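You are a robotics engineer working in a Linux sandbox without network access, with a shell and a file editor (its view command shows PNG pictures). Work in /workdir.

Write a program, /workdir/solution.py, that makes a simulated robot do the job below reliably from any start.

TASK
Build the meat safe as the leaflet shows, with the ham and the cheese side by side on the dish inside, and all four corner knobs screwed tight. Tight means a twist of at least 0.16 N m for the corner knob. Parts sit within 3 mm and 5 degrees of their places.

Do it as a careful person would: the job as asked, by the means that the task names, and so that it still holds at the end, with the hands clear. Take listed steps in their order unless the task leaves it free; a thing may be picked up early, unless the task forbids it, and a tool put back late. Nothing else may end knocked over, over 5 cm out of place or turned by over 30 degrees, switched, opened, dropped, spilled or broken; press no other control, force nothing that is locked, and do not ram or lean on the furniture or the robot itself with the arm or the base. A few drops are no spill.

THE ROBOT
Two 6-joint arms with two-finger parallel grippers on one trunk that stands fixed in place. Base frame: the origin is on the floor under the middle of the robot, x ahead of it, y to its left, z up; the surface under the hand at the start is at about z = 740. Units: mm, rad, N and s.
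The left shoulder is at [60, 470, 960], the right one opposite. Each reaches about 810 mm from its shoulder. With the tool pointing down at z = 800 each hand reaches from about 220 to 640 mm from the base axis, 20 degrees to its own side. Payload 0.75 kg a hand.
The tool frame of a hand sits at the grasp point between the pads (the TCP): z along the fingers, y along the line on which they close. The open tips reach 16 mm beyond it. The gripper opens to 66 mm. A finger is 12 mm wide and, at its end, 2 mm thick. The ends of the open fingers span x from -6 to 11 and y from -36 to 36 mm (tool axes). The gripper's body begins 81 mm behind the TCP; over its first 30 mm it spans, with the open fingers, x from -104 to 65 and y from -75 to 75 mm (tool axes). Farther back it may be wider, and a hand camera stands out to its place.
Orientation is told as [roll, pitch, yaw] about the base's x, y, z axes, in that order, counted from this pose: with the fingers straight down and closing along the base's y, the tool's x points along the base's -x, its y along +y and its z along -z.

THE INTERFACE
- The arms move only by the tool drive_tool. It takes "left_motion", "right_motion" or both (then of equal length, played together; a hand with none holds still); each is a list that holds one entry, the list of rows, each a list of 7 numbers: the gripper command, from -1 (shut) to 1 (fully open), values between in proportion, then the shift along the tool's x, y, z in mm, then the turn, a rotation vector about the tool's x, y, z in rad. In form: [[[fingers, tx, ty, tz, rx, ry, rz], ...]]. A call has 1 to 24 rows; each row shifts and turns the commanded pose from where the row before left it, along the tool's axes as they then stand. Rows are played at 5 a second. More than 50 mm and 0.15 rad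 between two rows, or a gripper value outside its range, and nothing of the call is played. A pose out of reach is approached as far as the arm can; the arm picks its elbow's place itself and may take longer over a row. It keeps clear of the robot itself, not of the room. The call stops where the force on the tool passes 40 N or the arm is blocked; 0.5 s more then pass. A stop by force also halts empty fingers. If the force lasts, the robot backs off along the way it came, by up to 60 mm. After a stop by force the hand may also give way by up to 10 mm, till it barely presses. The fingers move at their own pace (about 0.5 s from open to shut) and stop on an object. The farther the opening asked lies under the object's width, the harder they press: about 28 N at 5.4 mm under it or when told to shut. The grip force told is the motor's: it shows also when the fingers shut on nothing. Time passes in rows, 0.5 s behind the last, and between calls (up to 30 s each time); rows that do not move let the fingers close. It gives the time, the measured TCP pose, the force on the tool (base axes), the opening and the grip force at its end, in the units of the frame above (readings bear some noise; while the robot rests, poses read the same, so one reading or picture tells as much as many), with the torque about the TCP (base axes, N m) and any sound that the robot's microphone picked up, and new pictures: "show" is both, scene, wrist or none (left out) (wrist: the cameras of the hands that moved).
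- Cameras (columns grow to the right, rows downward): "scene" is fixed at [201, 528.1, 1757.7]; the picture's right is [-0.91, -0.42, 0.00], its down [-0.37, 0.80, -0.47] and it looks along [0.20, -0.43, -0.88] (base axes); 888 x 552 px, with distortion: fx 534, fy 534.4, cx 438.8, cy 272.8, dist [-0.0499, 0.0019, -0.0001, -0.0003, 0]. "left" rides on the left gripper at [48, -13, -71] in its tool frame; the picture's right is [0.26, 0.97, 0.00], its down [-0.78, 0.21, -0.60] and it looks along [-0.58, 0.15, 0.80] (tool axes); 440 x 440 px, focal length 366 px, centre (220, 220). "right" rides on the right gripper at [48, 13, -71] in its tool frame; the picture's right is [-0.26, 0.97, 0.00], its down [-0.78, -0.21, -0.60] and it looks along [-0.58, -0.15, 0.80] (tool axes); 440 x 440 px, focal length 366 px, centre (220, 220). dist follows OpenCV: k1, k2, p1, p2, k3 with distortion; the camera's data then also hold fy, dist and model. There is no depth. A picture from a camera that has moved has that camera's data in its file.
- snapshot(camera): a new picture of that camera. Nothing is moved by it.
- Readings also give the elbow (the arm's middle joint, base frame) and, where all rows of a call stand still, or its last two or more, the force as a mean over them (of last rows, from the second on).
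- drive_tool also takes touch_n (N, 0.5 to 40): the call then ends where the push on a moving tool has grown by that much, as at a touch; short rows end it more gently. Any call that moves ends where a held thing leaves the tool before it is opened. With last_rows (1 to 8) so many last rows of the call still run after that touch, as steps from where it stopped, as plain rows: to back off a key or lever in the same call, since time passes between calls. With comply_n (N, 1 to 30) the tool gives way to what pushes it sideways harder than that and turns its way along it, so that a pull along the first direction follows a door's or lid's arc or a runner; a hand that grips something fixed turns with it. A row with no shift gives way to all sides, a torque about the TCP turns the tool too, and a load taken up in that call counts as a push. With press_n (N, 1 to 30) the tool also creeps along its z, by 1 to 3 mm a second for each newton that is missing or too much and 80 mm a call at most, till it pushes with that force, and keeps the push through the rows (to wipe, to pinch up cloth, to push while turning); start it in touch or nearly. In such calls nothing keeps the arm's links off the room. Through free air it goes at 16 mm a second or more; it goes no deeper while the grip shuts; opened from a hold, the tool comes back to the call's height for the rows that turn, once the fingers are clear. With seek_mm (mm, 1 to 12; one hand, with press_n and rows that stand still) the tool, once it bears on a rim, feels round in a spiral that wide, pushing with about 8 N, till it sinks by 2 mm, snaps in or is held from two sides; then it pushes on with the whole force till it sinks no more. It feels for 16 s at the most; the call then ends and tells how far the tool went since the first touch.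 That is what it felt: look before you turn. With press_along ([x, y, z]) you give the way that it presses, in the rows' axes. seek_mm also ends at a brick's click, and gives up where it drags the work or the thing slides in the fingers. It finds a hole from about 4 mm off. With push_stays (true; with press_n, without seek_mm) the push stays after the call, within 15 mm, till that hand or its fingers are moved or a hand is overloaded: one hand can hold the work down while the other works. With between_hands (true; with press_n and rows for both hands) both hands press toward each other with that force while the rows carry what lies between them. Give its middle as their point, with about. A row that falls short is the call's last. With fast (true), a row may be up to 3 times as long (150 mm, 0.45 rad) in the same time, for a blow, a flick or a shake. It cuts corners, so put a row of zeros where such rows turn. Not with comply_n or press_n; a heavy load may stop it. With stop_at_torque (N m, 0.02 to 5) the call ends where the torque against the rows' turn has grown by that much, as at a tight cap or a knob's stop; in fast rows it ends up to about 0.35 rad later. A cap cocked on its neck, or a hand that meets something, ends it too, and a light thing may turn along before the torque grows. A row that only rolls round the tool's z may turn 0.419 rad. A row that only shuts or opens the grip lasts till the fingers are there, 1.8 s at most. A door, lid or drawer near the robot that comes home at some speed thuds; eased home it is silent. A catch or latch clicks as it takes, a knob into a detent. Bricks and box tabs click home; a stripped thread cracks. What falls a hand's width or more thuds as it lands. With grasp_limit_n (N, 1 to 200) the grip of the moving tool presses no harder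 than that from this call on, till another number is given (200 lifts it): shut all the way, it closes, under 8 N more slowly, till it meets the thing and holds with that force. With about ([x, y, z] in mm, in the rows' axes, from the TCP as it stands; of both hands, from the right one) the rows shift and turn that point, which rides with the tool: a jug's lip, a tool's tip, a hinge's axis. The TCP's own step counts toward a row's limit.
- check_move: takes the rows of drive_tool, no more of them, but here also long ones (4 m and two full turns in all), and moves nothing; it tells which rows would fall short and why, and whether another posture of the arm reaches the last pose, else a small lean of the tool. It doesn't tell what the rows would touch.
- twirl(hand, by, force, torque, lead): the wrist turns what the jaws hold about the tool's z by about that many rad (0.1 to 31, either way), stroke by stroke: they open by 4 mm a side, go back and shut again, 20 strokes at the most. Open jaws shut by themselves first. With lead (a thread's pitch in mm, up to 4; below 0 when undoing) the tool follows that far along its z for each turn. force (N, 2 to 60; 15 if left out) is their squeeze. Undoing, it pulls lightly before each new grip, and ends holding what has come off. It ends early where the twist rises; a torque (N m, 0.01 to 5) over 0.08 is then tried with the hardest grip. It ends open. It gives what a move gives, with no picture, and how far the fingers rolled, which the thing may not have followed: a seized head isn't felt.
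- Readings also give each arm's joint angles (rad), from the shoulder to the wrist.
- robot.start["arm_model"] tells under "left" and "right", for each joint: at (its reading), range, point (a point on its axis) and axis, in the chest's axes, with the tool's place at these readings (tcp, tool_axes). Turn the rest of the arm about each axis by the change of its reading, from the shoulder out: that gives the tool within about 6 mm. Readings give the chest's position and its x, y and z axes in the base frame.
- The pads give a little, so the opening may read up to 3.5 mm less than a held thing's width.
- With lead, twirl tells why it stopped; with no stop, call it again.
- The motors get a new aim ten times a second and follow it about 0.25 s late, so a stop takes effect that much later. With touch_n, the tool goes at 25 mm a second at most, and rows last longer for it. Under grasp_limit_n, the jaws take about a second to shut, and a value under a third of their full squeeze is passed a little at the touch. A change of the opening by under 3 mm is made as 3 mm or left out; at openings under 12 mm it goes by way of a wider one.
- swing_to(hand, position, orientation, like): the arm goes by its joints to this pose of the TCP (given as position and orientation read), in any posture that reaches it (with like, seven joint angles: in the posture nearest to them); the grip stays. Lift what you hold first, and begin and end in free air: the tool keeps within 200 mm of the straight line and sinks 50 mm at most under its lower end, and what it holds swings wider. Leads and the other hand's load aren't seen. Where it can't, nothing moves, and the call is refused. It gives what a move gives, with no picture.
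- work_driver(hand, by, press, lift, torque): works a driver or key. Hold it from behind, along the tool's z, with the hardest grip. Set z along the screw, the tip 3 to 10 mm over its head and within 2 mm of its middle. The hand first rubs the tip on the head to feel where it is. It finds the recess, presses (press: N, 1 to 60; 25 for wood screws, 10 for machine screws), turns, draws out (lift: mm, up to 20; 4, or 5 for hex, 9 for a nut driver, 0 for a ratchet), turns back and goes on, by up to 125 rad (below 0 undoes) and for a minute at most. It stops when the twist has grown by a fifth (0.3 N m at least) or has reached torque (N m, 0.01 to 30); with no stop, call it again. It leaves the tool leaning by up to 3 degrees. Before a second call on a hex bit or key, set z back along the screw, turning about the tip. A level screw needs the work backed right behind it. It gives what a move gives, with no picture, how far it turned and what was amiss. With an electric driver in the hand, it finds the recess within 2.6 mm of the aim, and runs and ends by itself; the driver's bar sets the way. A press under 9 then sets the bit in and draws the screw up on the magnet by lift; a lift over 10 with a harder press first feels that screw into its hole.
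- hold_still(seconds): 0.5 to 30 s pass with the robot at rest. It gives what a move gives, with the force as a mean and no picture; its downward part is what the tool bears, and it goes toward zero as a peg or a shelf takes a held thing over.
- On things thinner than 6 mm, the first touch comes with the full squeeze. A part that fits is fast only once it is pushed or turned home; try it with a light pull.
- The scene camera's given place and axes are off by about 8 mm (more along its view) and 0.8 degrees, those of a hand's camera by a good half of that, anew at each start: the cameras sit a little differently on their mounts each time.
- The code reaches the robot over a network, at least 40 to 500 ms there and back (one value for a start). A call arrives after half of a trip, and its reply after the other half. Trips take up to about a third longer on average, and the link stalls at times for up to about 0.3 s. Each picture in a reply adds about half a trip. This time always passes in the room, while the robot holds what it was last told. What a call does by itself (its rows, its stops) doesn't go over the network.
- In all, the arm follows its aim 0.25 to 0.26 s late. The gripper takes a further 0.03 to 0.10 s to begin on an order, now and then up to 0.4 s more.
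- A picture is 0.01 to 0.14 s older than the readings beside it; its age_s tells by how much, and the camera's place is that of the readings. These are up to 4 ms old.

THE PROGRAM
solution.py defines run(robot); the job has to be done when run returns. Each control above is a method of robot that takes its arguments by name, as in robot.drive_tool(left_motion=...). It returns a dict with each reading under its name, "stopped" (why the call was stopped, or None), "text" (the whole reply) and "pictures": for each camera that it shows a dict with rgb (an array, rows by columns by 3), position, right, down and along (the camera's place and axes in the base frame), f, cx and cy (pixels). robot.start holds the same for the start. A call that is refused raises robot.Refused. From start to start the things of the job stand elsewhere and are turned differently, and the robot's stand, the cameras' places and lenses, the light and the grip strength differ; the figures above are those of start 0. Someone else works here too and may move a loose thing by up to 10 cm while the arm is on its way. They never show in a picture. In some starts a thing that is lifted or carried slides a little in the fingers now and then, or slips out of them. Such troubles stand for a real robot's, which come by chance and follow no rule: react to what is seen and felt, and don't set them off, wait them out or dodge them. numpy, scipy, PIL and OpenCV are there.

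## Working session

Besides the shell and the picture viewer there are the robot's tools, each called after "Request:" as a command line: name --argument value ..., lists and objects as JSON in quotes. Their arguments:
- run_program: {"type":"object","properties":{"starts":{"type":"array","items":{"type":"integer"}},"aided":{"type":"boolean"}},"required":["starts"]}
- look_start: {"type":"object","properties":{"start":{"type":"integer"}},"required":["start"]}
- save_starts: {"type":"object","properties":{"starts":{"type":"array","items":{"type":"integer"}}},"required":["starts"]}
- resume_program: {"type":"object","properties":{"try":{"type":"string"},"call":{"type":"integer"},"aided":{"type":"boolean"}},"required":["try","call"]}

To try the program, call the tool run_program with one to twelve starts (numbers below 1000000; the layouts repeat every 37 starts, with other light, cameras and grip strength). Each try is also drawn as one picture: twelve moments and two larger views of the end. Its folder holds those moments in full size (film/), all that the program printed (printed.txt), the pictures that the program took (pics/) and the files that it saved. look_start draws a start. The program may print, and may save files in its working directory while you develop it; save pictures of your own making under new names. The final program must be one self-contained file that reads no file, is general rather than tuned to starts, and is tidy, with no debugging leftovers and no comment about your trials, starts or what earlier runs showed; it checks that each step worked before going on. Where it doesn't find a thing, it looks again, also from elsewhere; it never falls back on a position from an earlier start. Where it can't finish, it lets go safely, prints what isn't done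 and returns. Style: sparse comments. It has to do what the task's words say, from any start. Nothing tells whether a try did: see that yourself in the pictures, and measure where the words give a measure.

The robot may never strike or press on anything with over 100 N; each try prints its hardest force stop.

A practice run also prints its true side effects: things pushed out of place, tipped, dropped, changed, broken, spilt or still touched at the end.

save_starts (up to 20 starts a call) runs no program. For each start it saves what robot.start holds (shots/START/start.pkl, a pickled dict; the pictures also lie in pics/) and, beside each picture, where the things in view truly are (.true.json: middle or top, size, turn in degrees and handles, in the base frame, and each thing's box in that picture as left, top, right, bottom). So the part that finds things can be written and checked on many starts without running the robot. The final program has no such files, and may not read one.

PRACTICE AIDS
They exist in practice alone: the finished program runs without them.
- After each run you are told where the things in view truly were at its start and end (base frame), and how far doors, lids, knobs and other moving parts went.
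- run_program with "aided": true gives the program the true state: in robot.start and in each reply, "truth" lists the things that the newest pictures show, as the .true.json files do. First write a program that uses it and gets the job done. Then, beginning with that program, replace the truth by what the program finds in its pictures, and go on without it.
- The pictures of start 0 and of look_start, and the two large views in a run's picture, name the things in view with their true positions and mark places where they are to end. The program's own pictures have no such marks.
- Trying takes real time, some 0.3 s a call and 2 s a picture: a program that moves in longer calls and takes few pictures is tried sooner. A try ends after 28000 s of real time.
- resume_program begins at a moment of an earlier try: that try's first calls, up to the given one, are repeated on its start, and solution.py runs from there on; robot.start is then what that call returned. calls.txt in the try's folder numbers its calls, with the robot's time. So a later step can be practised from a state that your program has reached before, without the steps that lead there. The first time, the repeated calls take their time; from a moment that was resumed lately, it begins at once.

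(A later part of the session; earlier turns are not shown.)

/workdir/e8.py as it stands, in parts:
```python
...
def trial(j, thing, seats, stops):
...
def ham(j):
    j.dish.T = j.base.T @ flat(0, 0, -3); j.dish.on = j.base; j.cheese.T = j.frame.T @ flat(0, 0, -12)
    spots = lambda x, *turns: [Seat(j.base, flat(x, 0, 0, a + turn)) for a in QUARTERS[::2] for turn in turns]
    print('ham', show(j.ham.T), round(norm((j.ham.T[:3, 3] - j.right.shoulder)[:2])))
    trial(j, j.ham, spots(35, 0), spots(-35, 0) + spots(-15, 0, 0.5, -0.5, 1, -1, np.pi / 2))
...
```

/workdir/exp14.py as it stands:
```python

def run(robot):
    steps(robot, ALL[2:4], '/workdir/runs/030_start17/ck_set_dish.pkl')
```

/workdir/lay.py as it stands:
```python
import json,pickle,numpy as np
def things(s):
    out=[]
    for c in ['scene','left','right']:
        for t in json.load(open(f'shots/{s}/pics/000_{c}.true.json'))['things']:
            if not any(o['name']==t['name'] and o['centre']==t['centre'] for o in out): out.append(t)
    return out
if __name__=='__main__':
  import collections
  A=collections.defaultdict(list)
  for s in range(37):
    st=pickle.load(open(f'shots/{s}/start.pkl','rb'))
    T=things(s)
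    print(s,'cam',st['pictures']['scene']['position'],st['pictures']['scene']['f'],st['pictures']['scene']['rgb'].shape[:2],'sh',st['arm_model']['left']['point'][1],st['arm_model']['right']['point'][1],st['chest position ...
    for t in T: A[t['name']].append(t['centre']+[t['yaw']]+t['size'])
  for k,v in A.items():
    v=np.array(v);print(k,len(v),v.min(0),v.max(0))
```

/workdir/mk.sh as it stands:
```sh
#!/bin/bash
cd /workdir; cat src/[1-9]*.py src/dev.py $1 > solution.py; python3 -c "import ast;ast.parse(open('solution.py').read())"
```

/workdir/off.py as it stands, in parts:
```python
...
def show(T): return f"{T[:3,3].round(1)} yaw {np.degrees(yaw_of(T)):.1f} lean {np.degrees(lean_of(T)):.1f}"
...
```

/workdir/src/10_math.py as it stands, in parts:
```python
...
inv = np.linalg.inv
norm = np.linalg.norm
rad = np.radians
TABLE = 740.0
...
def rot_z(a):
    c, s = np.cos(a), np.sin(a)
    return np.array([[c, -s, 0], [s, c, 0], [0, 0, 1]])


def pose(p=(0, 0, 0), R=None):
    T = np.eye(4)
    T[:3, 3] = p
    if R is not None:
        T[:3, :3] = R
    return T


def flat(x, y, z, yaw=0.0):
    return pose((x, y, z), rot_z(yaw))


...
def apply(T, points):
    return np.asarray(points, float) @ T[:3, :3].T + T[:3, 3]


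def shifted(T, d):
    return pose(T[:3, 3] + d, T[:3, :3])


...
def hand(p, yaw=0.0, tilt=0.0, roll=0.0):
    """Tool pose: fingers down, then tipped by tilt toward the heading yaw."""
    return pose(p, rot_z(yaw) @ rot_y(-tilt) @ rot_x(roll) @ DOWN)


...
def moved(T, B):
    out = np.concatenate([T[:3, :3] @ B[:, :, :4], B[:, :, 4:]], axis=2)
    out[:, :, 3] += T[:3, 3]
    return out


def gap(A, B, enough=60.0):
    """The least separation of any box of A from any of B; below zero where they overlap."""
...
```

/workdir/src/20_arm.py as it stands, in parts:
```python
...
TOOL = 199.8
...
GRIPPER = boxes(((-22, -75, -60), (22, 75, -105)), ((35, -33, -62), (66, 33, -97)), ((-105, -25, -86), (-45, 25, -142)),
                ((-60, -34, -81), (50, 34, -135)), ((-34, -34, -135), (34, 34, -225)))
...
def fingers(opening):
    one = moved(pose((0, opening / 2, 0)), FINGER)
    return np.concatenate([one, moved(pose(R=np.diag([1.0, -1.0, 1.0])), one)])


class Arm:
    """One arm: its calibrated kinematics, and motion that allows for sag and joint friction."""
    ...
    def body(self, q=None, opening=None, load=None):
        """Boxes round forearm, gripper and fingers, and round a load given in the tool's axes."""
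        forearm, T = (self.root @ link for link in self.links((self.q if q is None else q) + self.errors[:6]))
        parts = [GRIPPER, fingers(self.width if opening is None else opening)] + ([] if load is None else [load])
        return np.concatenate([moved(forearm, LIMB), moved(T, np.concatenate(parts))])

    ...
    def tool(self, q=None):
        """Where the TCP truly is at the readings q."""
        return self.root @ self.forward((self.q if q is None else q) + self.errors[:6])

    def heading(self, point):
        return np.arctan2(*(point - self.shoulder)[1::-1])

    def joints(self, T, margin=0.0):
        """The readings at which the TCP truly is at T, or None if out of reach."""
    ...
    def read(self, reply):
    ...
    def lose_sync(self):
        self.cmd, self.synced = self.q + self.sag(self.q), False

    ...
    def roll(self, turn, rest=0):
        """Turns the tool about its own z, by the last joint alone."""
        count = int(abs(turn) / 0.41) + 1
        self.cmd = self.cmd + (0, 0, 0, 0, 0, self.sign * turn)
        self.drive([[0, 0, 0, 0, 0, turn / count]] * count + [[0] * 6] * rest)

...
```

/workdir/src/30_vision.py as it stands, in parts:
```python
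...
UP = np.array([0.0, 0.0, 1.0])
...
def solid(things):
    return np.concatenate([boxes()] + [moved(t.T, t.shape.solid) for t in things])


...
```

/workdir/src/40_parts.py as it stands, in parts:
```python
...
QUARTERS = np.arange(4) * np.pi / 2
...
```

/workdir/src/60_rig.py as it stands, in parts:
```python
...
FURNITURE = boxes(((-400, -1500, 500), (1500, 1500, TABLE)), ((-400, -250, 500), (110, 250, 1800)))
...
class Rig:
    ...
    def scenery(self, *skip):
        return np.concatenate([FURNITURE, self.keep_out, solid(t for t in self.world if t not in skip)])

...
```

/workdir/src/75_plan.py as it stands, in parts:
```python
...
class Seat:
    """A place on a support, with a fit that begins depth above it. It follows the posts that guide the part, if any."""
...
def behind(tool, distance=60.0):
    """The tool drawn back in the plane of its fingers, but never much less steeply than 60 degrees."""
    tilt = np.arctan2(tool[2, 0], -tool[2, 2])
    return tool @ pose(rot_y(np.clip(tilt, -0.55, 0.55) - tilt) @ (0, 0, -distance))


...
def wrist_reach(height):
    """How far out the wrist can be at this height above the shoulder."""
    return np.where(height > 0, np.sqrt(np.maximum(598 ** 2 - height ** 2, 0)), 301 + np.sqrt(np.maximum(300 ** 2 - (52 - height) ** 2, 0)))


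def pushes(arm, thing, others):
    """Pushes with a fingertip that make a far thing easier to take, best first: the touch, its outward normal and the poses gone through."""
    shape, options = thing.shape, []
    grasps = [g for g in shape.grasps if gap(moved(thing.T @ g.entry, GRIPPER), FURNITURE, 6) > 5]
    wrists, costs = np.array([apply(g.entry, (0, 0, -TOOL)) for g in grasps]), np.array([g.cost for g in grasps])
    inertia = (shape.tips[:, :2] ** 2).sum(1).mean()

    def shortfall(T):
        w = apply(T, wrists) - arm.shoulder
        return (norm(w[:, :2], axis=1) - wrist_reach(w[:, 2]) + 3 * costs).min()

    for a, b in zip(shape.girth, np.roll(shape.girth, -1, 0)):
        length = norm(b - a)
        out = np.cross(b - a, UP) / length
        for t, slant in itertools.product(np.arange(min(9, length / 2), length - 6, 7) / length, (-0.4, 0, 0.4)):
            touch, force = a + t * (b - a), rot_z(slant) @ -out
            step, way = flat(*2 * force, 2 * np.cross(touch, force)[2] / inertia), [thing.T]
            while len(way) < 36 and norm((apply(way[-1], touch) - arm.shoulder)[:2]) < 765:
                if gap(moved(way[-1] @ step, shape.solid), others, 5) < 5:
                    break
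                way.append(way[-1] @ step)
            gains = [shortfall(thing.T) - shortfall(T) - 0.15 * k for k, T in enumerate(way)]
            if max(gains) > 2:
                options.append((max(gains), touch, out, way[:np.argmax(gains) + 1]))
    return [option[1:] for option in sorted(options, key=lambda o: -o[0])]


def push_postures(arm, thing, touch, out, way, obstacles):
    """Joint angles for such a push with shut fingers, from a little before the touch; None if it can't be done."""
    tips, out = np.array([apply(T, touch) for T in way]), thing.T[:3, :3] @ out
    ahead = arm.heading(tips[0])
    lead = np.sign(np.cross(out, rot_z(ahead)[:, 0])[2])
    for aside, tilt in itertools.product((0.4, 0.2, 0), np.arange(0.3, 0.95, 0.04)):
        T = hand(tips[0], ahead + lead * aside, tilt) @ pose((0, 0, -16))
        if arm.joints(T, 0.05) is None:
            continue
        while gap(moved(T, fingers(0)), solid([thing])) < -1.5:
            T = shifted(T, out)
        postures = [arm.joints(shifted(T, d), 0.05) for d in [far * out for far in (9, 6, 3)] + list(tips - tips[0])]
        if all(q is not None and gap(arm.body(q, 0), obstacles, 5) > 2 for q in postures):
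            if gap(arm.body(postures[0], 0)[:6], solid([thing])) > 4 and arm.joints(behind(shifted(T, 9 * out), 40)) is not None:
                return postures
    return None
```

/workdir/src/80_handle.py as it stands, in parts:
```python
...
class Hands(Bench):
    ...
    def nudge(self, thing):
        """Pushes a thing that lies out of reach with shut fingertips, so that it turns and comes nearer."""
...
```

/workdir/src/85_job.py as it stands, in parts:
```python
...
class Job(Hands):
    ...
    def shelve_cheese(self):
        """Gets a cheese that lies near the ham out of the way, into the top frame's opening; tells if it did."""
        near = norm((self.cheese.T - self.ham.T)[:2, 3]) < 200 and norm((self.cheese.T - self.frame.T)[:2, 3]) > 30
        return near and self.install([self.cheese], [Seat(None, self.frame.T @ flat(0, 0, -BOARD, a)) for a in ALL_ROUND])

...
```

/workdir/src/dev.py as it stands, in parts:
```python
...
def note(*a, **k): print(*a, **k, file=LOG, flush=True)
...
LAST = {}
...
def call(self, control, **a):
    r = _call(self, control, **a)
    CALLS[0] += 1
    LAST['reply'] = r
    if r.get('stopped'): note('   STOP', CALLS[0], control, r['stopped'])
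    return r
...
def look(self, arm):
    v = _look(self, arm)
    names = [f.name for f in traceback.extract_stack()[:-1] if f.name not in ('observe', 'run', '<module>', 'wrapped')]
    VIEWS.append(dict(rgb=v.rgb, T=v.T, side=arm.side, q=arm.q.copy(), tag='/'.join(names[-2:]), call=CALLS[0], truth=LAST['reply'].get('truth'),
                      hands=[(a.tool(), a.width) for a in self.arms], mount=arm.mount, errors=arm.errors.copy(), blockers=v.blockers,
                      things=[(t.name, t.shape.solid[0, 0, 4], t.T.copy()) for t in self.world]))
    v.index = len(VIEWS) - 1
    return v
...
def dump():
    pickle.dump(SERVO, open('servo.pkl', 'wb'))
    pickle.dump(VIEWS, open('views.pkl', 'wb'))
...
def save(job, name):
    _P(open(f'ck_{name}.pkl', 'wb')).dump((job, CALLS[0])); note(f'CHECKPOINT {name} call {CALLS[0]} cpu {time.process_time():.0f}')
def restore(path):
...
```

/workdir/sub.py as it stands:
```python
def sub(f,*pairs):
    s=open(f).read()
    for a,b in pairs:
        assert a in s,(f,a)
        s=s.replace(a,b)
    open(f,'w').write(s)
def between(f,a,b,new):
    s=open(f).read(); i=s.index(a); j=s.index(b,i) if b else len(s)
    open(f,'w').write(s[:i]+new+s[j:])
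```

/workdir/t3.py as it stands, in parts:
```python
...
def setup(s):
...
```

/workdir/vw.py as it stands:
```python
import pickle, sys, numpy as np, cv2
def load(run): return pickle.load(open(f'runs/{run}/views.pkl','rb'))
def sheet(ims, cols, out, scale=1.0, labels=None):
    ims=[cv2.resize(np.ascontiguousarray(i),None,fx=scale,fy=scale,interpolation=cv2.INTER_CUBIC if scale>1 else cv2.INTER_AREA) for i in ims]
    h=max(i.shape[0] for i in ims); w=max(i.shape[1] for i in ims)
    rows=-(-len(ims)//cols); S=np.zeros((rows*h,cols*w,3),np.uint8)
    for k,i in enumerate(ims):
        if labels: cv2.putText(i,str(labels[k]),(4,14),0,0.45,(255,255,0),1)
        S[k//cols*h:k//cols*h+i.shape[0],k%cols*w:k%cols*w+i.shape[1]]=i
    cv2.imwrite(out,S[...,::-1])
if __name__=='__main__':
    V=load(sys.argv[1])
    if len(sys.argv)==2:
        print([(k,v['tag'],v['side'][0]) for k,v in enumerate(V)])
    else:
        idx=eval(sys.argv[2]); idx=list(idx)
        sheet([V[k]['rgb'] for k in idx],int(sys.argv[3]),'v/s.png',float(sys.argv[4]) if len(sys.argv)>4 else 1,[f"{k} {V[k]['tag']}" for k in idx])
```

```bash
cd /workdir && python3 - <<'E'
from sub import *
sub('src/75_plan.py', ("norm((apply(way[-1], touch) - arm.shoulder)[:2]) < 765:", "norm((apply(way[-1] @ step, touch) - arm.shoulder)[:2]) < farthest:"),
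 ("    inertia = (shape.tips[:, :2] ** 2).sum(1).mean()\n", "    inertia, farthest = (shape.tips[:, :2] ** 2).sum(1).mean(), 728 + 0.6 * (apply(thing.T, shape.girth)[0, 2] - TABLE)\n"),
 ("np.arange(0.3, 0.95, 0.04)", "np.arange(0.3, 1, 0.04)"))
E
time python3 e8.py
```

```text
ham [662. -39. 740.] yaw 16.0 lean 0.0 740
   push [-15.5 -36.   25. ] [ 0. -1.  0.] 18 tilt 0.70 [648.8  -8.2 740. ] yaw -17.6 lean 0.0 748 5 0
   no push 3
ham [667.6 -34.8 740. ] yaw 16.0 lean 0.0 747
   push [-15.5 -36.   25. ] [ 0. -1.  0.] 18 tilt 0.78 [654.4  -4.  740. ] yaw -17.6 lean 0.0 755 6 0
   no push 0
ham [ 687. -108.  740.] yaw 6.0 lean 0.0 724
   push [-15.5 -36.   25. ] [ 0. -1.  0.] 16 tilt 0.58 [679.3 -79.4 740. ] yaw -23.7 lean 0.0 732 8 1
   plan r+42L 9.7 2
ham [ 692.6 -103.8  740. ] yaw 6.0 lean 0.0 731
   push [-15.5 -36.   25. ] [ 0. -1.  0.] 16 tilt 0.62 [684.9 -75.2 740. ] yaw -23.7 lean 0.0 739 8 0
   plan r+42L 12.2 2
lid 820 22
   no push 7
lid 820 0
   push [-39. -58.   4.] [ 0. -1.  0.] 24 tilt 0.74 [ 808.6 -428.6  746. ] yaw -17.9 lean 0.0 750 3 0
   push [-66.  58.   4.] [ 0.  1. -0.] 35 tilt 0.90 [ 783.  -490.3  746. ] yaw 19.8 lean 0.0 723 3 1
   plan r+46 2.2 0
lid 820 60
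   no push 0
lid 820 90
   push [-83.  42.   4.] [-1.  0.  0.] 21 tilt 0.74 [ 810.4 -434.4  746. ] yaw 71.1 lean 0.0 751 3 0
   no push 0
lid 840 22
   no push 0
lid 840 0
   push [-53. -58.   4.] [ 0. -1.  0.] 21 tilt 0.78 [ 830.4 -434.4  746. ] yaw -19.0 lean 0.0 771 3 0
   no push 4
lid 840 60
   no push 0
lid 840 90
   no push 2
real	2m14.480s
user	2m14.493s
sys	0m0.136s
```

```bash
cd /workdir && cat > e11.py <<'E'
from off import *
from t3 import setup
j = setup(29); j.world = [j.base, j.lid]; j.lid.T = flat(820, -473, 746, rad(22)); arm = j.right; thing = j.lid
P = pushes(arm, thing, solid([j.base]))
for touch, out, way in P:
    print(touch, out, len(way), show(way[-1]), [round(norm((apply(T, touch) - arm.shoulder)[:2])) for T in (way[0], way[-1])])
    tips, out = np.array([apply(T, touch) for T in way]), thing.T[:3, :3] @ out
    ahead = arm.heading(tips[0]); lead = np.sign(np.cross(out, rot_z(ahead)[:, 0])[2]); why = []
    for aside, tilt in itertools.product((0.4, 0.2, 0), np.arange(0.3, 1, 0.04)):
        T = hand(tips[0], ahead + lead * aside, tilt) @ pose((0, 0, -16))
        if arm.joints(T, 0.05) is None: why.append('.'); continue
        n = 0
        while gap(moved(T, fingers(0)), solid([thing])) < -1.5: T = shifted(T, out); n += 1
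        postures = [arm.joints(shifted(T, d), 0.05) for d in [far * out for far in (9, 6, 3)] + list(tips - tips[0])]
        if any(q is None for q in postures): why.append(f'r{n}'); continue
        if not all(gap(arm.body(q, 0), j.scenery(thing), 5) > 2 for q in postures): why.append('t'); continue
        if gap(arm.body(postures[0], 0)[:6], solid([thing])) <= 4: why.append('c'); continue
        why.append('OK' if arm.joints(behind(shifted(T, 9 * out), 40)) is not None else 'b')
    print('   ', ' '.join(why))
print(len(thing.shape.grasps), thing.shape.solid)
E
python3 e11.py
```

```text
[-53. -58.   4.] [ 0. -1.  0.] 34 [ 787.7 -416.4  746. ] yaw -9.3 lean 0.0 [737, 666]
    . . . . . . . . . . . . . . . . . . . . . . . . . . . . . . . . . r22 . . . . . . . . . . . . . . . . r25 . . .
[-60. -58.   4.] [ 0. -1.  0.] 36 [ 788.4 -411.9  746. ] yaw -14.2 lean 0.0 [730, 656]
    . . . . . . . . . . . . . . . . . . . . . . . . . . . . . . . r21 r21 r22 . . . . . . . . . . . . . . r16 r24 . . . .
[-67. -58.   4.] [ 0. -1.  0.] 36 [ 790.  -411.2  746. ] yaw -17.2 lean 0.0 [724, 649]
    . . . . . . . . . . . . . . . . r10 r10 . . . . . . . . . . . r13 r13 r13 r13 . . . . . . . . . . . . . . r15 r16 r25 . . . .
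[-74. -58.   4.] [ 0. -1.  0.] 34 [ 792.  -414.7  746. ] yaw -17.7 lean 0.0 [718, 644]
    . . . . . . . . . . . . . r9 r9 r9 r9 r9 . . . . . . . . . . r11 r11 r11 r11 r11 . . . . . . . . . . . . r14 r14 r14 r14 . . . . .
[-60. -58.   4.] [ 0. -1.  0.] 23 [ 809.7 -430.4  746. ] yaw 4.5 lean 0.0 [730, 695]
    . . . . . . . . . . . . . . . . . . . . . . . . . . . . . . . r21 r21 r22 . . . . . . . . . . . . . . r16 r24 . . . .
[-67. -58.   4.] [ 0. -1.  0.] 21 [ 810.7 -434.3  746. ] yaw 4.2 lean 0.0 [724, 689]
    . . . . . . . . . . . . . . . . r10 r10 . . . . . . . . . . . r13 r13 r13 r13 . . . . . . . . . . . . . . r15 r16 r25 . . . .
[-74. -58.   4.] [ 0. -1.  0.] 20 [ 811.4 -436.2  746. ] yaw 3.3 lean 0.0 [718, 681]
    . . . . . . . . . . . . . r9 r9 r9 r9 r9 . . . . . . . . . . r11 r11 r11 r11 r11 . . . . . . . . . . . . r14 r14 r14 r14 . . . . .
832 [[[ 1.  0.  0.  0. 83.]
  [ 0.  1.  0.  0. 58.]
  [ 0.  0.  1.  4.  4.]]

 [[ 1.  0.  0.  0. 77.]
  [ 0.  1.  0.  0. 52.]
  [ 0.  0.  1. -3.  3.]]

 [[ 1.  0.  0.  0. 11.]
  [ 0.  1.  0.  0. 11.]
  [ 0.  0.  1. 20. 12.]]]
```

```bash
cd /workdir && python3 - <<'E'
from sub import *
between('src/75_plan.py', 'def wrist_reach', None, '''def wrist_reach(height):
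    """How far out the wrist can be at this height above the shoulder."""
    return np.where(height > 0, np.sqrt(np.maximum(598 ** 2 - height ** 2, 0)), 301 + np.sqrt(np.maximum(300 ** 2 - (52 - height) ** 2, 0)))


def pushes(arm, thing, others):
    """Pushes with a fingertip that make a far thing easier to take, best first: the touch, its outward normal and the poses gone through."""
    shape, options = thing.shape, []
    grasps = [g for g in shape.grasps if gap(moved(thing.T @ g.entry, GRIPPER), FURNITURE, 6) > 5]
    wrists, costs = np.array([apply(g.entry, (0, 0, -TOOL)) for g in grasps]), np.array([g.cost for g in grasps])
    inertia, farthest = (shape.tips[:, :2] ** 2).sum(1).mean(), 728 + 0.6 * (apply(thing.T, shape.girth)[0, 2] - TABLE)
    distance = lambda points: norm((points - arm.shoulder)[..., :2], axis=-1)

    def shortfall(T):
        w = apply(T, wrists)
        return (distance(w) - wrist_reach(w[:, 2] - arm.shoulder[2]) + 3 * costs).min() + distance(T[:3, 3])

    for a, b in zip(shape.girth, np.roll(shape.girth, -1, 0)):
        length = norm(b - a)
        out = np.cross(b - a, UP) / length
        for t, slant in itertools.product(np.arange(min(6, length / 2), length - 5, 6) / length, (-0.5, 0, 0.5)):
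            touch, force = a + t * (b - a), rot_z(slant) @ -out
            step, way = flat(*2 * force, 2 * np.cross(touch, force)[2] / inertia), [thing.T]
            while len(way) < 36 and distance(apply(way[-1], touch)) < farthest:
                if gap(moved(way[-1] @ step, shape.solid), others, 5) < 5:
                    break
                way.append(way[-1] @ step)
            gains = [shortfall(thing.T) - shortfall(T) - 0.3 * k for k, T in enumerate(way)]
            if max(gains) > 2:
                options.append((max(gains), touch, out, way[:np.argmax(gains) + 1]))
    return [option[1:] for option in sorted(options, key=lambda o: -o[0])]


def pointing(arm, tip, heading):
    """Joint angles that bring the fingertips to tip, as upright as can be; None if it is too far."""
    postures = (arm.joints(hand(tip, heading, tilt) @ pose((0, 0, -16)), 0.05) for tilt in np.arange(0.3, 1, 0.015))
    return next((q for q in postures if q is not None), None)


def push_postures(arm, thing, touch, out, way, obstacles):
    """Joint angles for such a push with shut fingers, from a little before the touch; None if it can't be done."""
    tips, out = np.array([apply(T, touch) for T in way]), thing.T[:3, :3] @ out
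    ahead = arm.heading(tips[0])
    lead = np.sign(np.cross(out, rot_z(ahead)[:, 0])[2])
    for heading in ahead + lead * np.array([0.4, 0.2, 0]):
        postures = (pointing(arm, tips[0] + far * out, heading) for far in range(2, 30, 2))
        first = next((q for q in postures if q is None or gap(arm.body(q, 0)[6:], solid([thing])) > 5), None)
        if first is None or gap(arm.body(first, 0)[:6], solid([thing])) < 4 or arm.joints(behind(arm.tool(first), 40)) is None:
            continue
        start = apply(arm.tool(first), (0, 0, 16))
        postures = [pointing(arm, tip, heading) for tip in [start, start - 3 * out, *(tips - tips[0] + start - 6 * out)]]
        if all(q is not None and gap(arm.body(q, 0), obstacles, 5) > 2 for q in postures):
            return postures
    return None
''')
s = open('e8.py').read().split("if __name__")[0] + '''if __name__ == '__main__':
  if sys.argv[1] == 'h':
    for s, d in ((17, 0), (17, 7), (31, 0), (31, 7)):
        j = setup(s); j.ham.T = shifted(j.ham.T, (d * .8, d * .6, 0)); ham(j)
    for yaw in (-30, 0, 30, 60, 90, 120):
        j = setup(17); j.ham.T = flat(*j.ham.T[:3, 3] + (4, 3, 0), rad(yaw)); ham(j)
  else:
    for x in (820, 840):
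      for yaw in (22, 0, 60, 90):
        j = setup(29); j.world = [j.base, j.lid]; j.lid.T = flat(x, -473, 746, rad(yaw)); print('lid', x, yaw)
        trial(j, j.lid, [Seat(j.base, flat(0, 0, 136, a), 6.0) for a in QUARTERS[::2]], [])
'''
open('e8.py', 'w').write(s)
E
(python3 e8.py h > /tmp/h.txt 2>&1 &) ; time python3 e8.py l; sleep 45; cat /tmp/h.txt
```

```text
lid 820 22
   push [-71. -58.   4.] [ 0. -1.  0.] 35 tilt 0.87 [ 785.8 -415.9  746. ] yaw -18.7 lean 0.0 728 4 1
   plan r+52 2.9 0
lid 820 0
   push [-29. -58.   4.] [ 0. -1.  0.] 29 tilt 0.93 [ 801.8 -420.3  746. ] yaw -19.8 lean 0.0 743 4 1
   push [-67.  58.   4.] [ 0.  1. -0.] 36 tilt 0.93 [ 768.6 -480.4  746. ] yaw 20.4 lean 0.0 709 4 1
   plan r+40 1.6 0
lid 820 60
   no push 0
lid 820 90
   push [-83.  34.   4.] [-1.  0.  0.] 23 tilt 0.87 [ 805.8 -431.6  746. ] yaw 69.7 lean 0.0 747 3 0
   no push 0
lid 840 22
   no push 0
lid 840 0
   push [-49.  58.   4.] [ 0.  1. -0.] 23 tilt 0.89 [ 825.9 -514.4  746. ] yaw 20.7 lean 0.0 767 3 0
   push [-77. -58.   4.] [ 0. -1.  0.] 35 tilt 0.89 [ 794.3 -456.   746. ] yaw -22.4 lean 0.0 734 4 1
   plan r+46 4.0 0
lid 840 60
   no push 0
lid 840 90
   push [-83.  52.   4.] [-1.  0.  0.] 20 tilt 0.89 [ 828.  -437.2  746. ] yaw 68.5 lean 0.0 769 4 0
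   no push 0
real	1m32.033s
user	1m31.081s
sys	0m0.227s
```

```bash
sleep 60; cat /tmp/h.txt; pgrep -f e8.py
```

```text
ham [662. -39. 740.] yaw 16.0 lean 0.0 740
   push [-17.5  36.   25. ] [ 0.  1. -0.] 31 tilt 0.90 [681.7 -92.  740. ] yaw 84.4 lean 0.0 728 8 1
   plan r+42L 9.5 2
ham [667.6 -34.8 740. ] yaw 16.0 lean 0.0 747
   push [-18.5 -36.   25. ] [ 0. -1.  0.] 14 tilt 0.71 [654.5 -12.7 740. ] yaw -14.4 lean 0.0 750 8 1
   no push 3
ham [ 687. -108.  740.] yaw 6.0 lean 0.0 724
   push [-11.5  36.   25. ] [ 0.  1. -0.] 36 tilt 0.90 [ 698.3 -173.1  740. ] yaw 72.9 lean 0.0 704 9 1
   plan r+35L 7.2 2
ham [ 692.6 -103.8  740. ] yaw 6.0 lean 0.0 731
   push [-17.5  36.   25. ] [ 0.  1. -0.] 33 tilt 0.90 [ 705.7 -162.1  740. ] yaw 78.9 lean 0.0 715 8 1
   plan r+36L 7.6 2
ham [666. -36. 740.] yaw -30.0 lean 0.0 745
   plan r+52L 11.4 2
ham [666. -36. 740.] yaw 0.0 lean 0.0 745
   push [-18.5 -36.   25. ] [ 0. -1.  0.] 8 tilt 0.60 [660.9 -23.  740. ] yaw -16.4 lean 0.0 749 8 1
   no push 3
ham [666. -36. 740.] yaw 30.0 lean 0.0 745
   push [-11.5  36.   25. ] [ 0.  1. -0.] 29 tilt 0.90 [690.6 -84.  740. ] yaw 83.5 lean 0.0 739 6 1
   plan r+41L 9.7 2
ham [666. -36. 740.] yaw 60.0 lean 0.0 745
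   push [-17.5  36.   25. ] [ 0.  1. -0.] 13 tilt 0.66 [682.5 -53.1 740. ] yaw 87.3 lean 0.0 749 6 0
   no push 3
ham [666. -36. 740.] yaw 90.0 lean 0.0 745
   no push 6
ham [666. -36. 740.] yaw 120.0 lean 0.0 745
   plan r+46 9.5 2
```

```bash
cd /workdir && ./mk.sh exp14.py
```

```text
(no output)
```

Request:
resume_program --try "030_start17" --call 222

```text
start 17: the program ran to its end; ended at 1021 s after 289 calls; force stops 0; side effects: none; picture: runs/040_start17/film.png
truly, at the start (base frame, mm): safe base middle [431.0, 105.0, 754.0], turned -83.0 degrees; larder dish middle [629.0, 106.0, 749.0], turned -87.0 degrees; piece of ham middle [662.0, -39.0, 759.0], turned 16.0 degrees; small cheese middle [571.0, -80.0, 758.0], turned -86.0 degrees; corner post middle [455.0, 300.0, 829.0], turned -87.0 degrees; corner post middle [515.0, 303.0, 829.0], turned -177.0 degrees; corner post middle [575.0, 306.0, 829.0], turned -87.0 degrees; corner post middle [635.0, 309.0, 829.0], turned 3.0 degrees; long mesh panel middle [491.0, 538.0, 810.0], turned -4.0 degrees; short mesh panel middle [488.0, 490.0, 810.0], turned -4.0 degrees; long mesh panel middle [484.0, 442.0, 810.0], turned -4.0 degrees; short mesh panel middle [480.0, 394.0, 810.0], turned -4.0 degrees; top frame middle [422.0, -167.0, 746.0], turned -96.0 degrees; mesh lid middle [708.0, -283.0, 759.0], turned -110.0 degrees; corner knob middle [440.0, -382.0, 750.0], turned 160.0 degrees; corner knob middle [411.0, -457.0, 750.0], turned -32.0 degrees
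truly, at the end (base frame, mm): safe base middle [431.0, 105.0, 754.0], turned -84.0 degrees; larder dish middle [430.0, 105.0, 774.0], turned 96.0 degrees; piece of ham middle [662.0, -38.0, 759.0], turned 15.0 degrees; small cheese middle [423.0, -167.0, 758.0], turned 22.0 degrees; corner post middle [455.0, 300.0, 829.0], turned -87.0 degrees; corner post middle [515.0, 303.0, 829.0], turned -177.0 degrees; corner post middle [575.0, 306.0, 829.0], turned -87.0 degrees; corner post middle [635.0, 309.0, 829.0], turned 3.0 degrees; long mesh panel middle [491.0, 538.0, 810.0], turned -4.0 degrees; short mesh panel middle [488.0, 490.0, 810.0], turned -4.0 degrees; long mesh panel middle [484.0, 442.0, 810.0], turned -4.0 degrees; short mesh panel middle [480.0, 394.0, 810.0], turned -4.0 degrees; top frame middle [422.0, -167.0, 746.0], turned -96.0 degrees; mesh lid middle [708.0, -283.0, 759.0], turned -110.0 degrees; corner knob middle [440.0, -382.0, 750.0], turned 160.0 degrees; corner knob middle [411.0, -457.0, 750.0], turned -32.0 degrees
FAILED ('set_ham',) the ham is not in its place
```

```bash
cd /workdir && cut -c1-200 runs/040_start17/log.txt | head -90; python3 vw.py 040_start17 | cut -c1-1500
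```

```text
PLAN cheese right 0.5 tilt 28 [ 0.  0. 27.]   to [ 426.96 -163.68  740.01] call 223
   refind cheese [0] share 0.94 of 48 moved [-0.59  0.03  0.74  0.   -0.   -0.17]
   refind cheese [0, 1] share 0.92 of 48 moved [-0.09  0.22  0.22  0.    0.   -0.46]
   refind cheese [0, 1, 2] share 0.77 of 48 moved [ 0.78 -0.11 -0.29  0.    0.   -1.42]
   shut 53.8 miss [-0.28 -0.09  2.17 -0.14  0.33  0.84]
   study cheese [3] share 0.88 of 34 moved [-1.45 -0.24  1.39 -0.19  0.96  0.09]
   study cheese [4, 5, 6] share 0.71 of 118 moved [ 1.09  0.86 -0.56  0.12 -1.25 -0.04]
   try 0 9:+0.7(0.2) 6:-0.3(0.6) 5:-0.1(1.4) 4:-0.3(0.6) 0:-0.1(0.6) [-3.6 -1.5  3.2]
   study cheese [7, 8] share 0.67 of 70 moved [ 0.23 -0.42  0.11  0.03 -0.08  0.  ]
   sits? across 1.0 up 0.1 turn 0.1
   study cheese [9, 10] share 0.78 of 96 moved [-0.64  0.09  0.89  0.05  0.03 -0.04]
   sits? across 1.0 up 0.9 turn 0.1
   refind ham [11] share 0.74 of 39 moved [ 1.15 -0.04  0.   -0.    0.   -0.34]
NUDGE [-18.5 -36.   25. ] [ 0. -1.  0.] [669.3 -35.7 740. ] yaw 15.8 lean 0.0 -> [655.8 -11.6 740. ] yaw -16.9 lean 0.0 tilt 0.6750000000000006
    [0.45 0.84 0.13] [-6.5 -4.3  2. ]
    [ 2.47  0.39 -0.37] [ 6.4  2.3 -2.6]
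    [1.8  1.23 1.85] [-1.8 -2.6 -0.6]
    [-1.27 -0.83 -5.72] [ 8.2  5.  -2.2]
    [-0.85 -0.59 -4.77] [ 5.9  3.5 -2.3]
    [-1.09  0.72 -2.32] [ 6.8  3.6 -1.4]
    [-0.36 -0.71 -3.19] [ 5.3  3.8 -2.1]
    [-1.12 -0.43 -2.8 ] [-2.4 -1.9 -0.3]
    [ 0.    0.01 -1.82] [ 7.1  4.3 -1.3]
   find ham 0 0 [655.8 -11.6 740. ] yaw -16.9 lean 0.0
   find ham 1 0 [655.8 -11.6 740. ] yaw -16.9 lean 0.0
   find ham 2 0.79 [669.7 -35.4 740. ] yaw 16.1 lean 0.0
   located ham [669.7 -35.4 740. ] yaw 16.1 lean 0.0
   refind ham [14] share 0.74 of 39 moved [-0.03  0.42  0.08 -0.    0.   -0.18]
NUDGE [-18.5 -36.   25. ] [ 0. -1.  0.] [669.6 -35.  740.1] yaw 15.9 lean 0.0 -> [656.6 -12.8 740.1] yaw -14.5 lean 0.0 tilt 0.6900000000000003
    [ 0.88 -0.64  2.01] [-7.1 -4.1  1. ]
    [0.99 1.02 0.61] [-3.1 -2.4  0.9]
    [ 0.64  1.   -0.69] [-3.4 -2.4  0.6]
    [-1.14  0.01 -6.48] [-1.9 -1.9 -0.3]
    [-1.76 -0.82 -5.45] [ 6.6  3.4 -2.8]
    [-1.17 -0.07 -1.65] [-5.3 -4.8  1.3]
    [-3.02 -1.45 -8.18] [ 3.9  1.5 -1.5]
    [0.21 0.95 1.17] [-6.8 -5.4  0.9]
   find ham 0 0 [656.6 -12.8 740.1] yaw -14.5 lean 0.0
   find ham 1 0 [656.6 -12.8 740.1] yaw -14.5 lean 0.0
   find ham 2 0.82 [669.8 -35.3 740. ] yaw 15.8 lean 0.0
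   located ham [669.8 -35.3 740. ] yaw 15.8 lean 0.0
   refind ham [17] share 0.69 of 36 moved [ 0.01  0.01  0.13 -0.    0.   -0.31]
NUDGE [-18.5 -36.   25. ] [ 0. -1.  0.] [669.8 -35.2 740.2] yaw 15.5 lean 0.0 -> [656.9 -13.  740.2] yaw -14.9 lean 0.0 tilt 0.6750000000000005
    [-0.43 -0.16 -1.95] [ 8.4  5.1 -2.1]
    [-0.24  0.64 -0.95] [-0.3 -0.7 -1.3]
    [-0.09 -0.47 -1.85] [ 0.6 -0.2 -2.2]
    [ 1.11 -0.9   0.27] [ 6.3  3.  -2.1]
    [-0.51  0.17 -2.87] [ 6.4  3.6 -2.4]
    [-0.93 -0.3  -2.12] [ 3.9  1.9 -1. ]
    [-1.16 -1.5  -2.91] [ 5.6  3.  -2.1]
    [ 0.7  -0.51  0.35] [-0.8 -1.6 -1.7]
   find ham 0 0 [656.9 -13.  740.2] yaw -14.9 lean 0.0
   find ham 1 0 [656.9 -13.  740.2] yaw -14.9 lean 0.0
   find ham 2 0.81 [669.  -35.1 740.2] yaw 16.0 lean 0.0
   located ham [669.  -35.1 740.2] yaw 16.0 lean 0.0
   refind ham [20] share 0.71 of 34 moved [ 0.48 -0.58  0.52 -0.    0.   -0.74]
NUDGE [-18.5 -36.   25. ] [ 0. -1.  0.] [669.6 -35.5 740.7] yaw 15.3 lean 0.0 -> [656.8 -13.3 740.7] yaw -15.1 lean 0.0 tilt 0.6750000000000005
    [-0.53  0.17  0.29] [-7.4 -5.   2. ]
    [ 0.66  0.4  -2.08] [ 1.1  0.8 -2.9]
    [-0.57  1.24 -4.03] [-1.5  0.  -2.1]
    [-0.41  0.08 -1.47] [ 4.5  2.5 -1.5]
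    [-2.15 -0.59 -3.7 ] [ 5.3  3.  -1.8]
    [0.69 1.24 2.94] [1.9 0.3 0. ]
    [-1.31 -0.88 -4.83] [ 6.7  3.9 -2.2]
    [1.77 0.11 0.82] [ 2.   0.7 -1.5]
   find ham 0 0 [656.8 -13.3 740.7] yaw -15.1 lean 0.0
   find ham 1 0 [656.8 -13.3 740.7] yaw -15.1 lean 0.0
   find ham 2 0.8 [669.2 -35.2 740.7] yaw 15.8 lean 0.0
   located ham [669.2 -35.2 740.7] yaw 15.8 lean 0.0
   refind ham [23] share 0.65 of 37 moved [ 0.24  0.02 -0.07 -0.    0.   -0.56]
NUDGE [-18.5 -36.   25. ] [ 0. -1.  0.] [669.4 -35.1 740.6] yaw 15.3 lean 0.0 -> [656.6 -12.9 740.6] yaw -15.2 lean 0.0 tilt 0.6750000000000005
    [-0.4  -0.11 -1.15] [-7.4 -3.9  1.2]
    [-1.33  1.01 -4.16] [ 0.7  0.3 -1.8]
    [-0.39 -0.18 -3.78] [-0.8 -1.2 -1.4]
    [-1.07  1.68 -3.5 ] [ 6.9  3.4 -2.3]
    [-1.52  1.26 -4.27] [ 6.9  4.1 -2.1]
    [-1.96  0.15 -4.66] [ 1.5  1.2 -1.6]
    [-0.86  0.87 -3.26] [ 8.1  4.3 -2.6]
    [-1.06  1.34 -1.93] [-1.3 -2.1 -0.2]
   find ham 0 0 [656.6 -12.9 740.6] yaw -15.2 lean 0.0
   find ham 1 0 [656.6 -12.9 740.6] yaw -15.2 lean 0.0
   find ham 2 0.78 [669.6 -35.4 740.6] yaw 15.9 lean 0.0
   located ham [669.6 -35.4 740.6] yaw 15.9 lean 0.0
   refind ham [26] share 0.73 of 37 moved [ 0.    0.12 -0.05 -0.    0.   -0.6 ]
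NUDGE [-18.5 -36.   25. ] [ 0. -1.  0.] [669.6 -35.3 740.5] yaw 15.3 lean 0.0 -> [656.7 -13.  740.5] yaw -15.1 lean 0.0 tilt 0.6750000000000008
    [ 0.02 -0.76 -1.1 ] [-6.6 -5.1  1.3]
    [1.51 0.78 1.49] [-2.4 -1.1 -0.3]
    [-0.12 -1.71 -4.53] [ 0.4  0.6 -1.5]
    [-1.37 -0.9  -4.74] [ 1.1  0.1 -1.3]
    [-0.63 -0.19 -3.17] [ 0.4  0.  -1. ]
[(0, 'carry_out/pick', 'r'), (1, 'carry_out/pick', 'r'), (2, 'carry_out/pick', 'r'), (3, 'carry_out/pick', 'r'), (4, 'carry_out/put', 'l'), (5, 'carry_out/put', 'l'), (6, 'carry_out/put', 'r'), (7, 'carry_out/put', 'l'), (8, 'carry_out/put', 'r'), (9, 'carry_out/put', 'r'), (10, 'carry_out/put', 'l'), (11, 'install/nudge', 'r'), (12, 'locate/find', 'r'), (13, 'locate/find', 'r'), (14, 'install/nudge', 'r'), (15, 'locate/find', 'r'), (16, 'locate/find', 'r'), (17, 'install/nudge', 'r'), (18, 'locate/find', 'r'), (19, 'locate/find', 'r'), (20, 'install/nudge', 'r'), (21, 'locate/find', 'r'), (22, 'locate/find', 'r'), (23, 'install/nudge', 'r'), (24, 'locate/find', 'r'), (25, 'locate/find', 'r'), (26, 'install/nudge', 'r'), (27, 'locate/find', 'r'), (28, 'locate/find', 'r'), (29, 'install/nudge', 'r'), (30, 'locate/find', 'r'), (31, 'locate/find', 'r'), (32, 'install/nudge', 'r'), (33, 'locate/find', 'r'), (34, 'locate/find', 'r'), (35, 'install/nudge', 'r'), (36, 'locate/find', 'r'), (37, 'locate/find', 'r'), (38, 'install/nudge', 'r'), (39, 'locate/find', 'r'), (40, 'locate/find', 'r'), (41, 'install/nudge', 'r'), (42, 'locate/find', 'r'), (43, 'locate/find', 'r'), (44, 'install/nudge', 'r'), (45, 'locate/find', 'r'), (46, 'locate/find', 'r'), (47, 'install/nudge', 'r'), (48, 'locate/find', 'r'), (49, 'locate/find', 'r'), (50, 'install/nudge', 'r'), (51, 'locate/find', 'r'), (52, 'locate/find', 'r'), (53, 'install/nudge', 'r'), (54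, 'locate/find', 'r'), (55, 'locate/find', 'r'
```

```bash
cd /workdir && grep -n "def swivel" -A45 src_bak5/80_handle.py | head -90; for r in 032 033 034 035; do echo == $r; grep -v "find \|study\|try " runs/${r}_start17/log.txt | cut -c1-180 | head -14; done
```

```text
== 032
== 033
haul 30 0.8000000000000002 -0.5
before ([662.0, -39.0, 759.0], 16.0, 0) [667.7 -37.  741. ] yaw 17.4 lean 0.0
  down 16.0 [-0.68  1.2  15.26] [-6.4 -4.2  1.9]
  down 12.0 [-0.64  0.77 10.85] [-0.3  1.3  0.5]
  down 9.0 [-0.39  0.16  8.09] [-6.1 -4.   1.1]
  down 7.0 [0.14 0.33 6.71] [-3.5 -1.9  1.7]
  down 5.0 [0.2  0.33 4.03] [-2.8 -1.8  1.8]
  down 3.5 [-0.19 -0.14  2.49] [-1.8 -0.4  0.9]
  down 2.0 [ 0.63 -1.05  1.94] [-1.4 -0.2  0.5]
  down 0.5 [ 1.89 -0.62  1.92] [-4.5 -2.7  4. ]
  down -1.0 [1.42 0.59 1.92] [-2.6 -2.4  2.9]
  down -2.5 [1.43 0.68 1.54] [-4.4 -3.4  5.5]
  down -2.5 [0.98 1.14 1.68] [0.2 0.9 3.2]
  drag [0.7  0.67 1.15] [5.5 3.4 1.4]
== 034
haul 30 0.8000000000000002 -0.5
before ([662.0, -39.0, 759.0], 16.0, 0) [669.6 -36.3 740.3] yaw 17.1 lean 0.0
  down 16.0 [-1.22  0.87 14.67] [-7.  -3.8  1.6]
  down 12.0 [-0.43  0.52 11.23] [-7.2 -3.5  2.5]
  down 8.0 [ 0.29 -0.77  7.38] [-5.8 -4.8  1.3]
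  down 4.0 [ 2.25 -2.1   3.51] [ 0.1 -0.2  1.6]
  down 0.0 [2.2  1.25 2.81] [-4.  -2.8  3.3]
  down -3.0 [2.54 1.65 2.67] [2.9 1.  3.1]
  down -6.0 [3.1  2.56 2.05] [1.3 1.7 5. ]
  down -9.0 [4.01 2.26 1.78] [-2.7 -1.9  8.4]
  drag [3.6  2.07 1.86] [5.9 4.  3.2]
  drag [3.73 2.37 1.68] [5.7 2.7 2.8]
  drag [3.78 3.2  1.8 ] [5.6 3.8 2.7]
  drag [3.35 2.3  1.74] [5.1 2.8 3.4]
== 035
PLAN cheese right 0.5 tilt 28 [ 0.  0. 27.]    call 223
   shut 53.8 miss [-0.83 -0.21  1.56  0.17 -0.16  0.29]
   sits? across 0.5 up -0.4 turn 0.3
   sits? across 0.6 up 0.6 turn 0.2
SWIVEL [670.4 -36.  739.4] yaw 15.4 lean 0.0 [665.3 -20.  739.4] yaw -39.0 lean 0.0
    [ 1.04 -0.79 -1.19] [ 6.7  3.7 -2.3]
    [-0.32 -1.12 -2.5 ] [ 7.   4.5 -1.8]
    [-1.05 -2.31 -5.36] [ 7.6  4.8 -3. ]
    [ 1.01 -0.75  1.95] [-6.  -4.9  2.2]
    [ 2.05 -1.16  2.53] [1.7 0.6 0.5]
    [-1.77 -2.3  -5.52] [ 7.4  5.1 -3.3]
    [-2.03 -2.61 -6.46] [ 0.   0.2 -1.8]
    [ 0.87 -2.81 -2.02] [-5.7 -3.5  0.7]
    [ 1.12 -1.84 -0.61] [-4.7 -3.6  1. ]
```

```bash
cd /workdir && for r in 033 034; do echo == $r; cut -c1-180 runs/${r}_start17/log.txt | tail -n +14 | head -30; done; grep -v "study\|try " runs/035_start17/log.txt | cut -c1-180 | tail -n +15 | head -40; grep -l swivel src_bak*/*.py exp*.py
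```

```text
== 033
  down -2.5 [0.98 1.14 1.68] [0.2 0.9 3.2]
  drag [0.7  0.67 1.15] [5.5 3.4 1.4]
  drag [0.58 1.59 1.36] [6.  3.1 0.6]
  drag [2.04 0.12 1.56] [6.1 3.8 0.2]
  drag [0.72 1.95 1.52] [6.1 3.5 0.2]
  drag [2.01 1.12 1.62] [4.9 3.4 1.5]
  drag [2.2  0.99 1.1 ] [5.5 3.6 1.1]
  drag [ 1.49  0.88 -0.68] [5.1 3.8 1.3]
  drag [ 0.1   0.7  -4.58] [ 4.9  4.6 -1.6]
  drag [ -1.75  -0.68 -10.01] [ 5.9  4.4 -2.6]
  drag [-1.86 -0.47 -9.91] [ 5.1  3.8 -2.5]
  drag [-0.98  0.02 -9.38] [ 5.   3.9 -3. ]
after ([662.0, -39.0, 759.0], 16.0, 0) meant [643.6 -54.9 741. ] yaw -11.3 lean 0.0
   find ham 0 0 [643.6 -54.9 741. ] yaw -11.3 lean 0.0
   find ham 1 0 [643.6 -54.9 741. ] yaw -11.3 lean 0.0
   find ham 2 0.85 [667.7 -35.8 741. ] yaw 15.1 lean 0.0
   located ham [667.7 -35.8 741. ] yaw 15.1 lean 0.0
plan None
CHECKPOINT h2.5 call 259 cpu 12
haul 30 0.8000000000000002 -0.5
   refind ham [4] share 0.64 of 44 moved [-0.52 -1.31  0.02 -0.   -0.    2.1 ]
before ([662.0, -39.0, 759.0], 16.0, 0) [667.6 -37.2 741. ] yaw 17.2 lean 0.0
  down 16.0 [ 0.49 -1.57 11.05] [-5.8 -3.1  2.2]
  down 12.0 [-0.46 -1.75  7.41] [ 8.1  4.7 -2.6]
  down 9.0 [-0.   -1.83  6.8 ] [-2.7 -1.  -0.5]
  down 7.0 [ 1.74  0.16 10.45] [-6.3 -5.1  1.8]
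  down 5.0 [1.89 1.18 8.81] [ 0.3 -0.7  1.3]
  down 3.5 [0.41 1.11 4.02] [3.  1.6 0.5]
  down 2.0 [1.69 0.62 5.48] [-6.7 -5.1  1.7]
  down 0.5 [0.95 1.14 2.82] [ 1.5  0.7 -0.6]
== 034
  drag [3.78 3.2  1.8 ] [5.6 3.8 2.7]
  drag [3.35 2.3  1.74] [5.1 2.8 3.4]
  drag [3.52 2.39 1.81] [6.  3.9 2.6]
  drag [4.27 2.07 1.76] [3.7 3.2 3.8]
  drag [3.44 1.39 1.26] [5.5 3.4 4.1]
  drag [4.79 2.18 0.86] [1.5 1.1 6.1]
  drag [5.19 2.93 0.  ] [3.3 1.8 7.5]
  drag [ 2.84  3.05 -1.08] [3.1 1.9 4.7]
  drag [ 1.96  2.24 -3.87] [ 1.1 -0.6  1.5]
after ([658.0, -39.0, 759.0], 16.0, 0) meant [645.4 -54.1 740.3] yaw -11.6 lean 0.0
   find ham 0 0 [645.4 -54.1 740.3] yaw -11.6 lean 0.0
   find ham 1 0 [645.4 -54.1 740.3] yaw -11.6 lean 0.0
   find ham 2 0.81 [664.4 -36.4 740.2] yaw 15.5 lean 0.0
   located ham [664.4 -36.4 740.2] yaw 15.5 lean 0.0
plan None
CHECKPOINT h9 call 256 cpu 8
haul 18 0.8000000000000002 -0.5
   refind ham [4] share 0.64 of 42 moved [ 1.   -1.05  0.   -0.    0.    1.59]
before ([658.0, -39.0, 759.0], 16.0, 0) [665.6 -37.1 740.2] yaw 17.1 lean 0.0
  down 16.0 [ 0.1   0.61 18.08] [-5.3 -3.5  1.5]
  down 12.0 [ 2.12 -0.16 16.85] [-0.3  0.5  1.1]
  down 8.0 [ 0.17 -0.17  6.94] [-6.6 -4.9  1.4]
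  down 4.0 [ 0.97 -0.97  3.11] [0.6 0.5 1.3]
  down 0.0 [ 1.93 -1.32  2.29] [2.8 2.2 4.2]
  down -4.666666666666667 [ 2.25 -0.38  2.28] [-3.2 -1.8  2.9]
  down -9.333333333333334 [3.95 1.88 1.88] [-4.9 -2.4  6.5]
  down -14.0 [4.78 3.11 1.85] [-4.8 -3.   8.4]
  drag [4.92 2.63 1.54] [5.9 2.3 5.2]
  drag [5.48 3.35 1.56] [4.4 1.6 6.5]
  drag [5.74 2.92 1.29] [4.8 2.4 7. ]
    [-1.77 -2.3  -5.52] [ 7.4  5.1 -3.3]
    [-2.03 -2.61 -6.46] [ 0.   0.2 -1.8]
    [ 0.87 -2.81 -2.02] [-5.7 -3.5  0.7]
    [ 1.12 -1.84 -0.61] [-4.7 -3.6  1. ]
    [ 1.78 -2.1   0.22] [-7.  -4.6  1.8]
    [ 0.26 -2.27 -3.86] [ 6.9  5.  -2.8]
    [ 1.53 -2.19  0.79] [-5.9 -5.   0.8]
    [ 0.75 -0.19  1.22] [-1.5 -1.   0. ]
    [ 0.3   0.26 -2.02] [ 4.3  3.6 -2.2]
    [-1.6   0.07 -5.35] [ 8.6  5.8 -3. ]
    [-1.11 -1.04 -5.47] [ 7.7  5.5 -2.2]
    [-0.04 -0.05  2.67] [-6.  -5.7  1.7]
    [-1.63 -1.68 -5.82] [ 8.1  5.4 -3.5]
    [0.11 0.84 0.43] [-0.5 -2.2 -0.5]
    [0.46 1.28 2.17] [-4.  -3.3 -0.5]
    [0.67 0.   0.42] [-6.1 -4.7  0.9]
   find ham 0 0 [665.3 -20.  739.4] yaw -39.0 lean 0.0
   find ham 1 0 [665.3 -20.  739.4] yaw -39.0 lean 0.0
   find ham 2 0.8 [669.5 -30.9 739.4] yaw 14.1 lean 0.0
   located ham [669.5 -30.9 739.4] yaw 14.1 lean 0.0
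   refind ham [14] share 0.76 of 41 moved [ 1.1  -0.09 -0.13 -0.   -0.   -1.12]
SWIVEL [670.6 -30.7 739.3] yaw 13.0 lean 0.0 [666.3 -14.5 739.3] yaw -41.5 lean 0.0
    [0.08 0.42 1.03] [1.5 0.9 1.1]
    [-0.39 -0.44 -0.4 ] [0.2 1.  1.9]
    [-1.26 -1.76 -4.02] [ 3.   1.8 -0.2]
    [ 0.24  0.86 -0.56] [ 5.2  2.3 -2.5]
    [-0.26 -0.28 -0.55] [-6.7 -4.3  1.7]
    [ 0.05 -0.6  -0.79] [2.  1.7 0.3]
    [ 1.57 -0.18  2.09] [-6.2 -5.9  1.3]
    [-0.74 -0.62 -5.93] [ 7.9  5.1 -3.1]
    [-0.88 -0.85 -4.2 ] [-0.1  0.  -2.8]
    [ 0.78 -1.83  0.32] [-4.5 -4.4  1.4]
    [-1.2  -0.81 -4.72] [ 7.9  4.2 -2.8]
    [-1.36 -1.38 -2.54] [-5.9 -3.9  1.3]
    [ 0.59 -1.21  0.16] [-2.4 -1.1 -0.2]
    [-0.86 -0.99 -4.01] [ 7.3  4.8 -3.2]
    [-1.27 -0.98 -5.41] [ 3.3  2.8 -2.1]
    [-0.61 -1.34 -5.23] [ 3.4  2.3 -2.2]
    [-1.4  -0.71 -5.18] [ 3.3  2.4 -2.1]
    [2.54 1.23 4.33] [-1.7 -2.2 -0.8]
```

```bash
cd /workdir && python3 - <<'E'
from sub import *
sub('src/75_plan.py', ("distance = lambda points: norm((points - arm.shoulder)[..., :2], axis=-1)", "distance = lambda points: norm((apply(arm.unroot, points) - arm.shoulder)[..., :2], axis=-1)"),
 ("np.arange(min(6, length / 2), length - 5, 6) / length, (-0.5, 0, 0.5)", "np.arange(min(12, length / 2), length - 6, 6) / length, (-0.4, 0, 0.4)"),
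 ("for tip in [start, start - 3 * out, *(tips - tips[0] + start - 6 * out)]]", "for tip in [start, start - 3 * out, start - 6 * out, *(tips - tips[0] + start - 9 * out)]]"),
 ("728 + 0.6 *", "730 + 0.6 *"))
E
cat > exp17.py <<'E'

def truth(job, name):
    r = job.call('snapshot', camera='scene')
    return [(np.round(t['middle']).tolist(), t.get('turned_degrees', t.get('turn'))) for t in r['truth'] if name in t['name']] or r['truth']
_f2 = Arm.follow
def f2(self, way, rest=0, free=True):
    _f2(self, way, rest, free)
    if traceback.extract_stack()[-2].name == 'nudge':
        v = self.rig.look(self)
        note('      tip', apply(inv(LAST['ham0']), apply(self.tool(), (0, 0, 16))), [{k: t[k] for k in t if k in ('middle', 'turn', 'turned', 'turn_degrees', 'turned_degrees', 'yaw')} for t in LAST['reply']['truth'] if 'ham' in t['name']], v.index)
Arm.follow = f2
def run(robot):
    LAST['robot'] = robot
    job = restore('/workdir/runs/030_start17/ck_set_dish.pkl')
    job.call('hold_still', seconds=0.5)
    for a in job.arms: a.lose_sync()
    try:
        job.shelve_cheese(); save(job, 'shelved')
        for k in range(2):
            LAST['ham0'] = job.ham.T
            job.nudge(job.ham)
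    finally: dump()
E
./mk.sh exp17.py; python3 -c "
import json;print(json.load(open('shots/17/pics/000_scene.true.json')) if 0 else open(__import__('glob').glob('shots/17/pics/*scene.true.json')[0]).read()[:600])"
```

```text
{"time_s": 0.0, "things": [{"name": "safe base", "centre": [431.0, 105.0, 754.0], "size": [230.0, 180.0, 29.0], "yaw": -83.0, "tilt": 0, "foot_top_z": [740.0, 769.0], "box": [405, 213, 540, 338]}, {"name": "larder dish", "centre": [629.0, 106.0, 749.0], "size": [150.0, 100.0, 18.0], "yaw": -87.0, "tilt": 0, "foot_top_z": [740.0, 758.0], "box": [317, 208, 403, 277]}, {"name": "piece of ham", "centre": [662.0, -39.0, 759.0], "size": [50.0, 74.0, 38.0], "yaw": 16.0, "tilt": 0, "foot_top_z": [740.0, 778.0], "box": [366, 169, 400, 207]}, {"name": "small cheese", "centre": [571.0, -80.0, 758.0], "si
```

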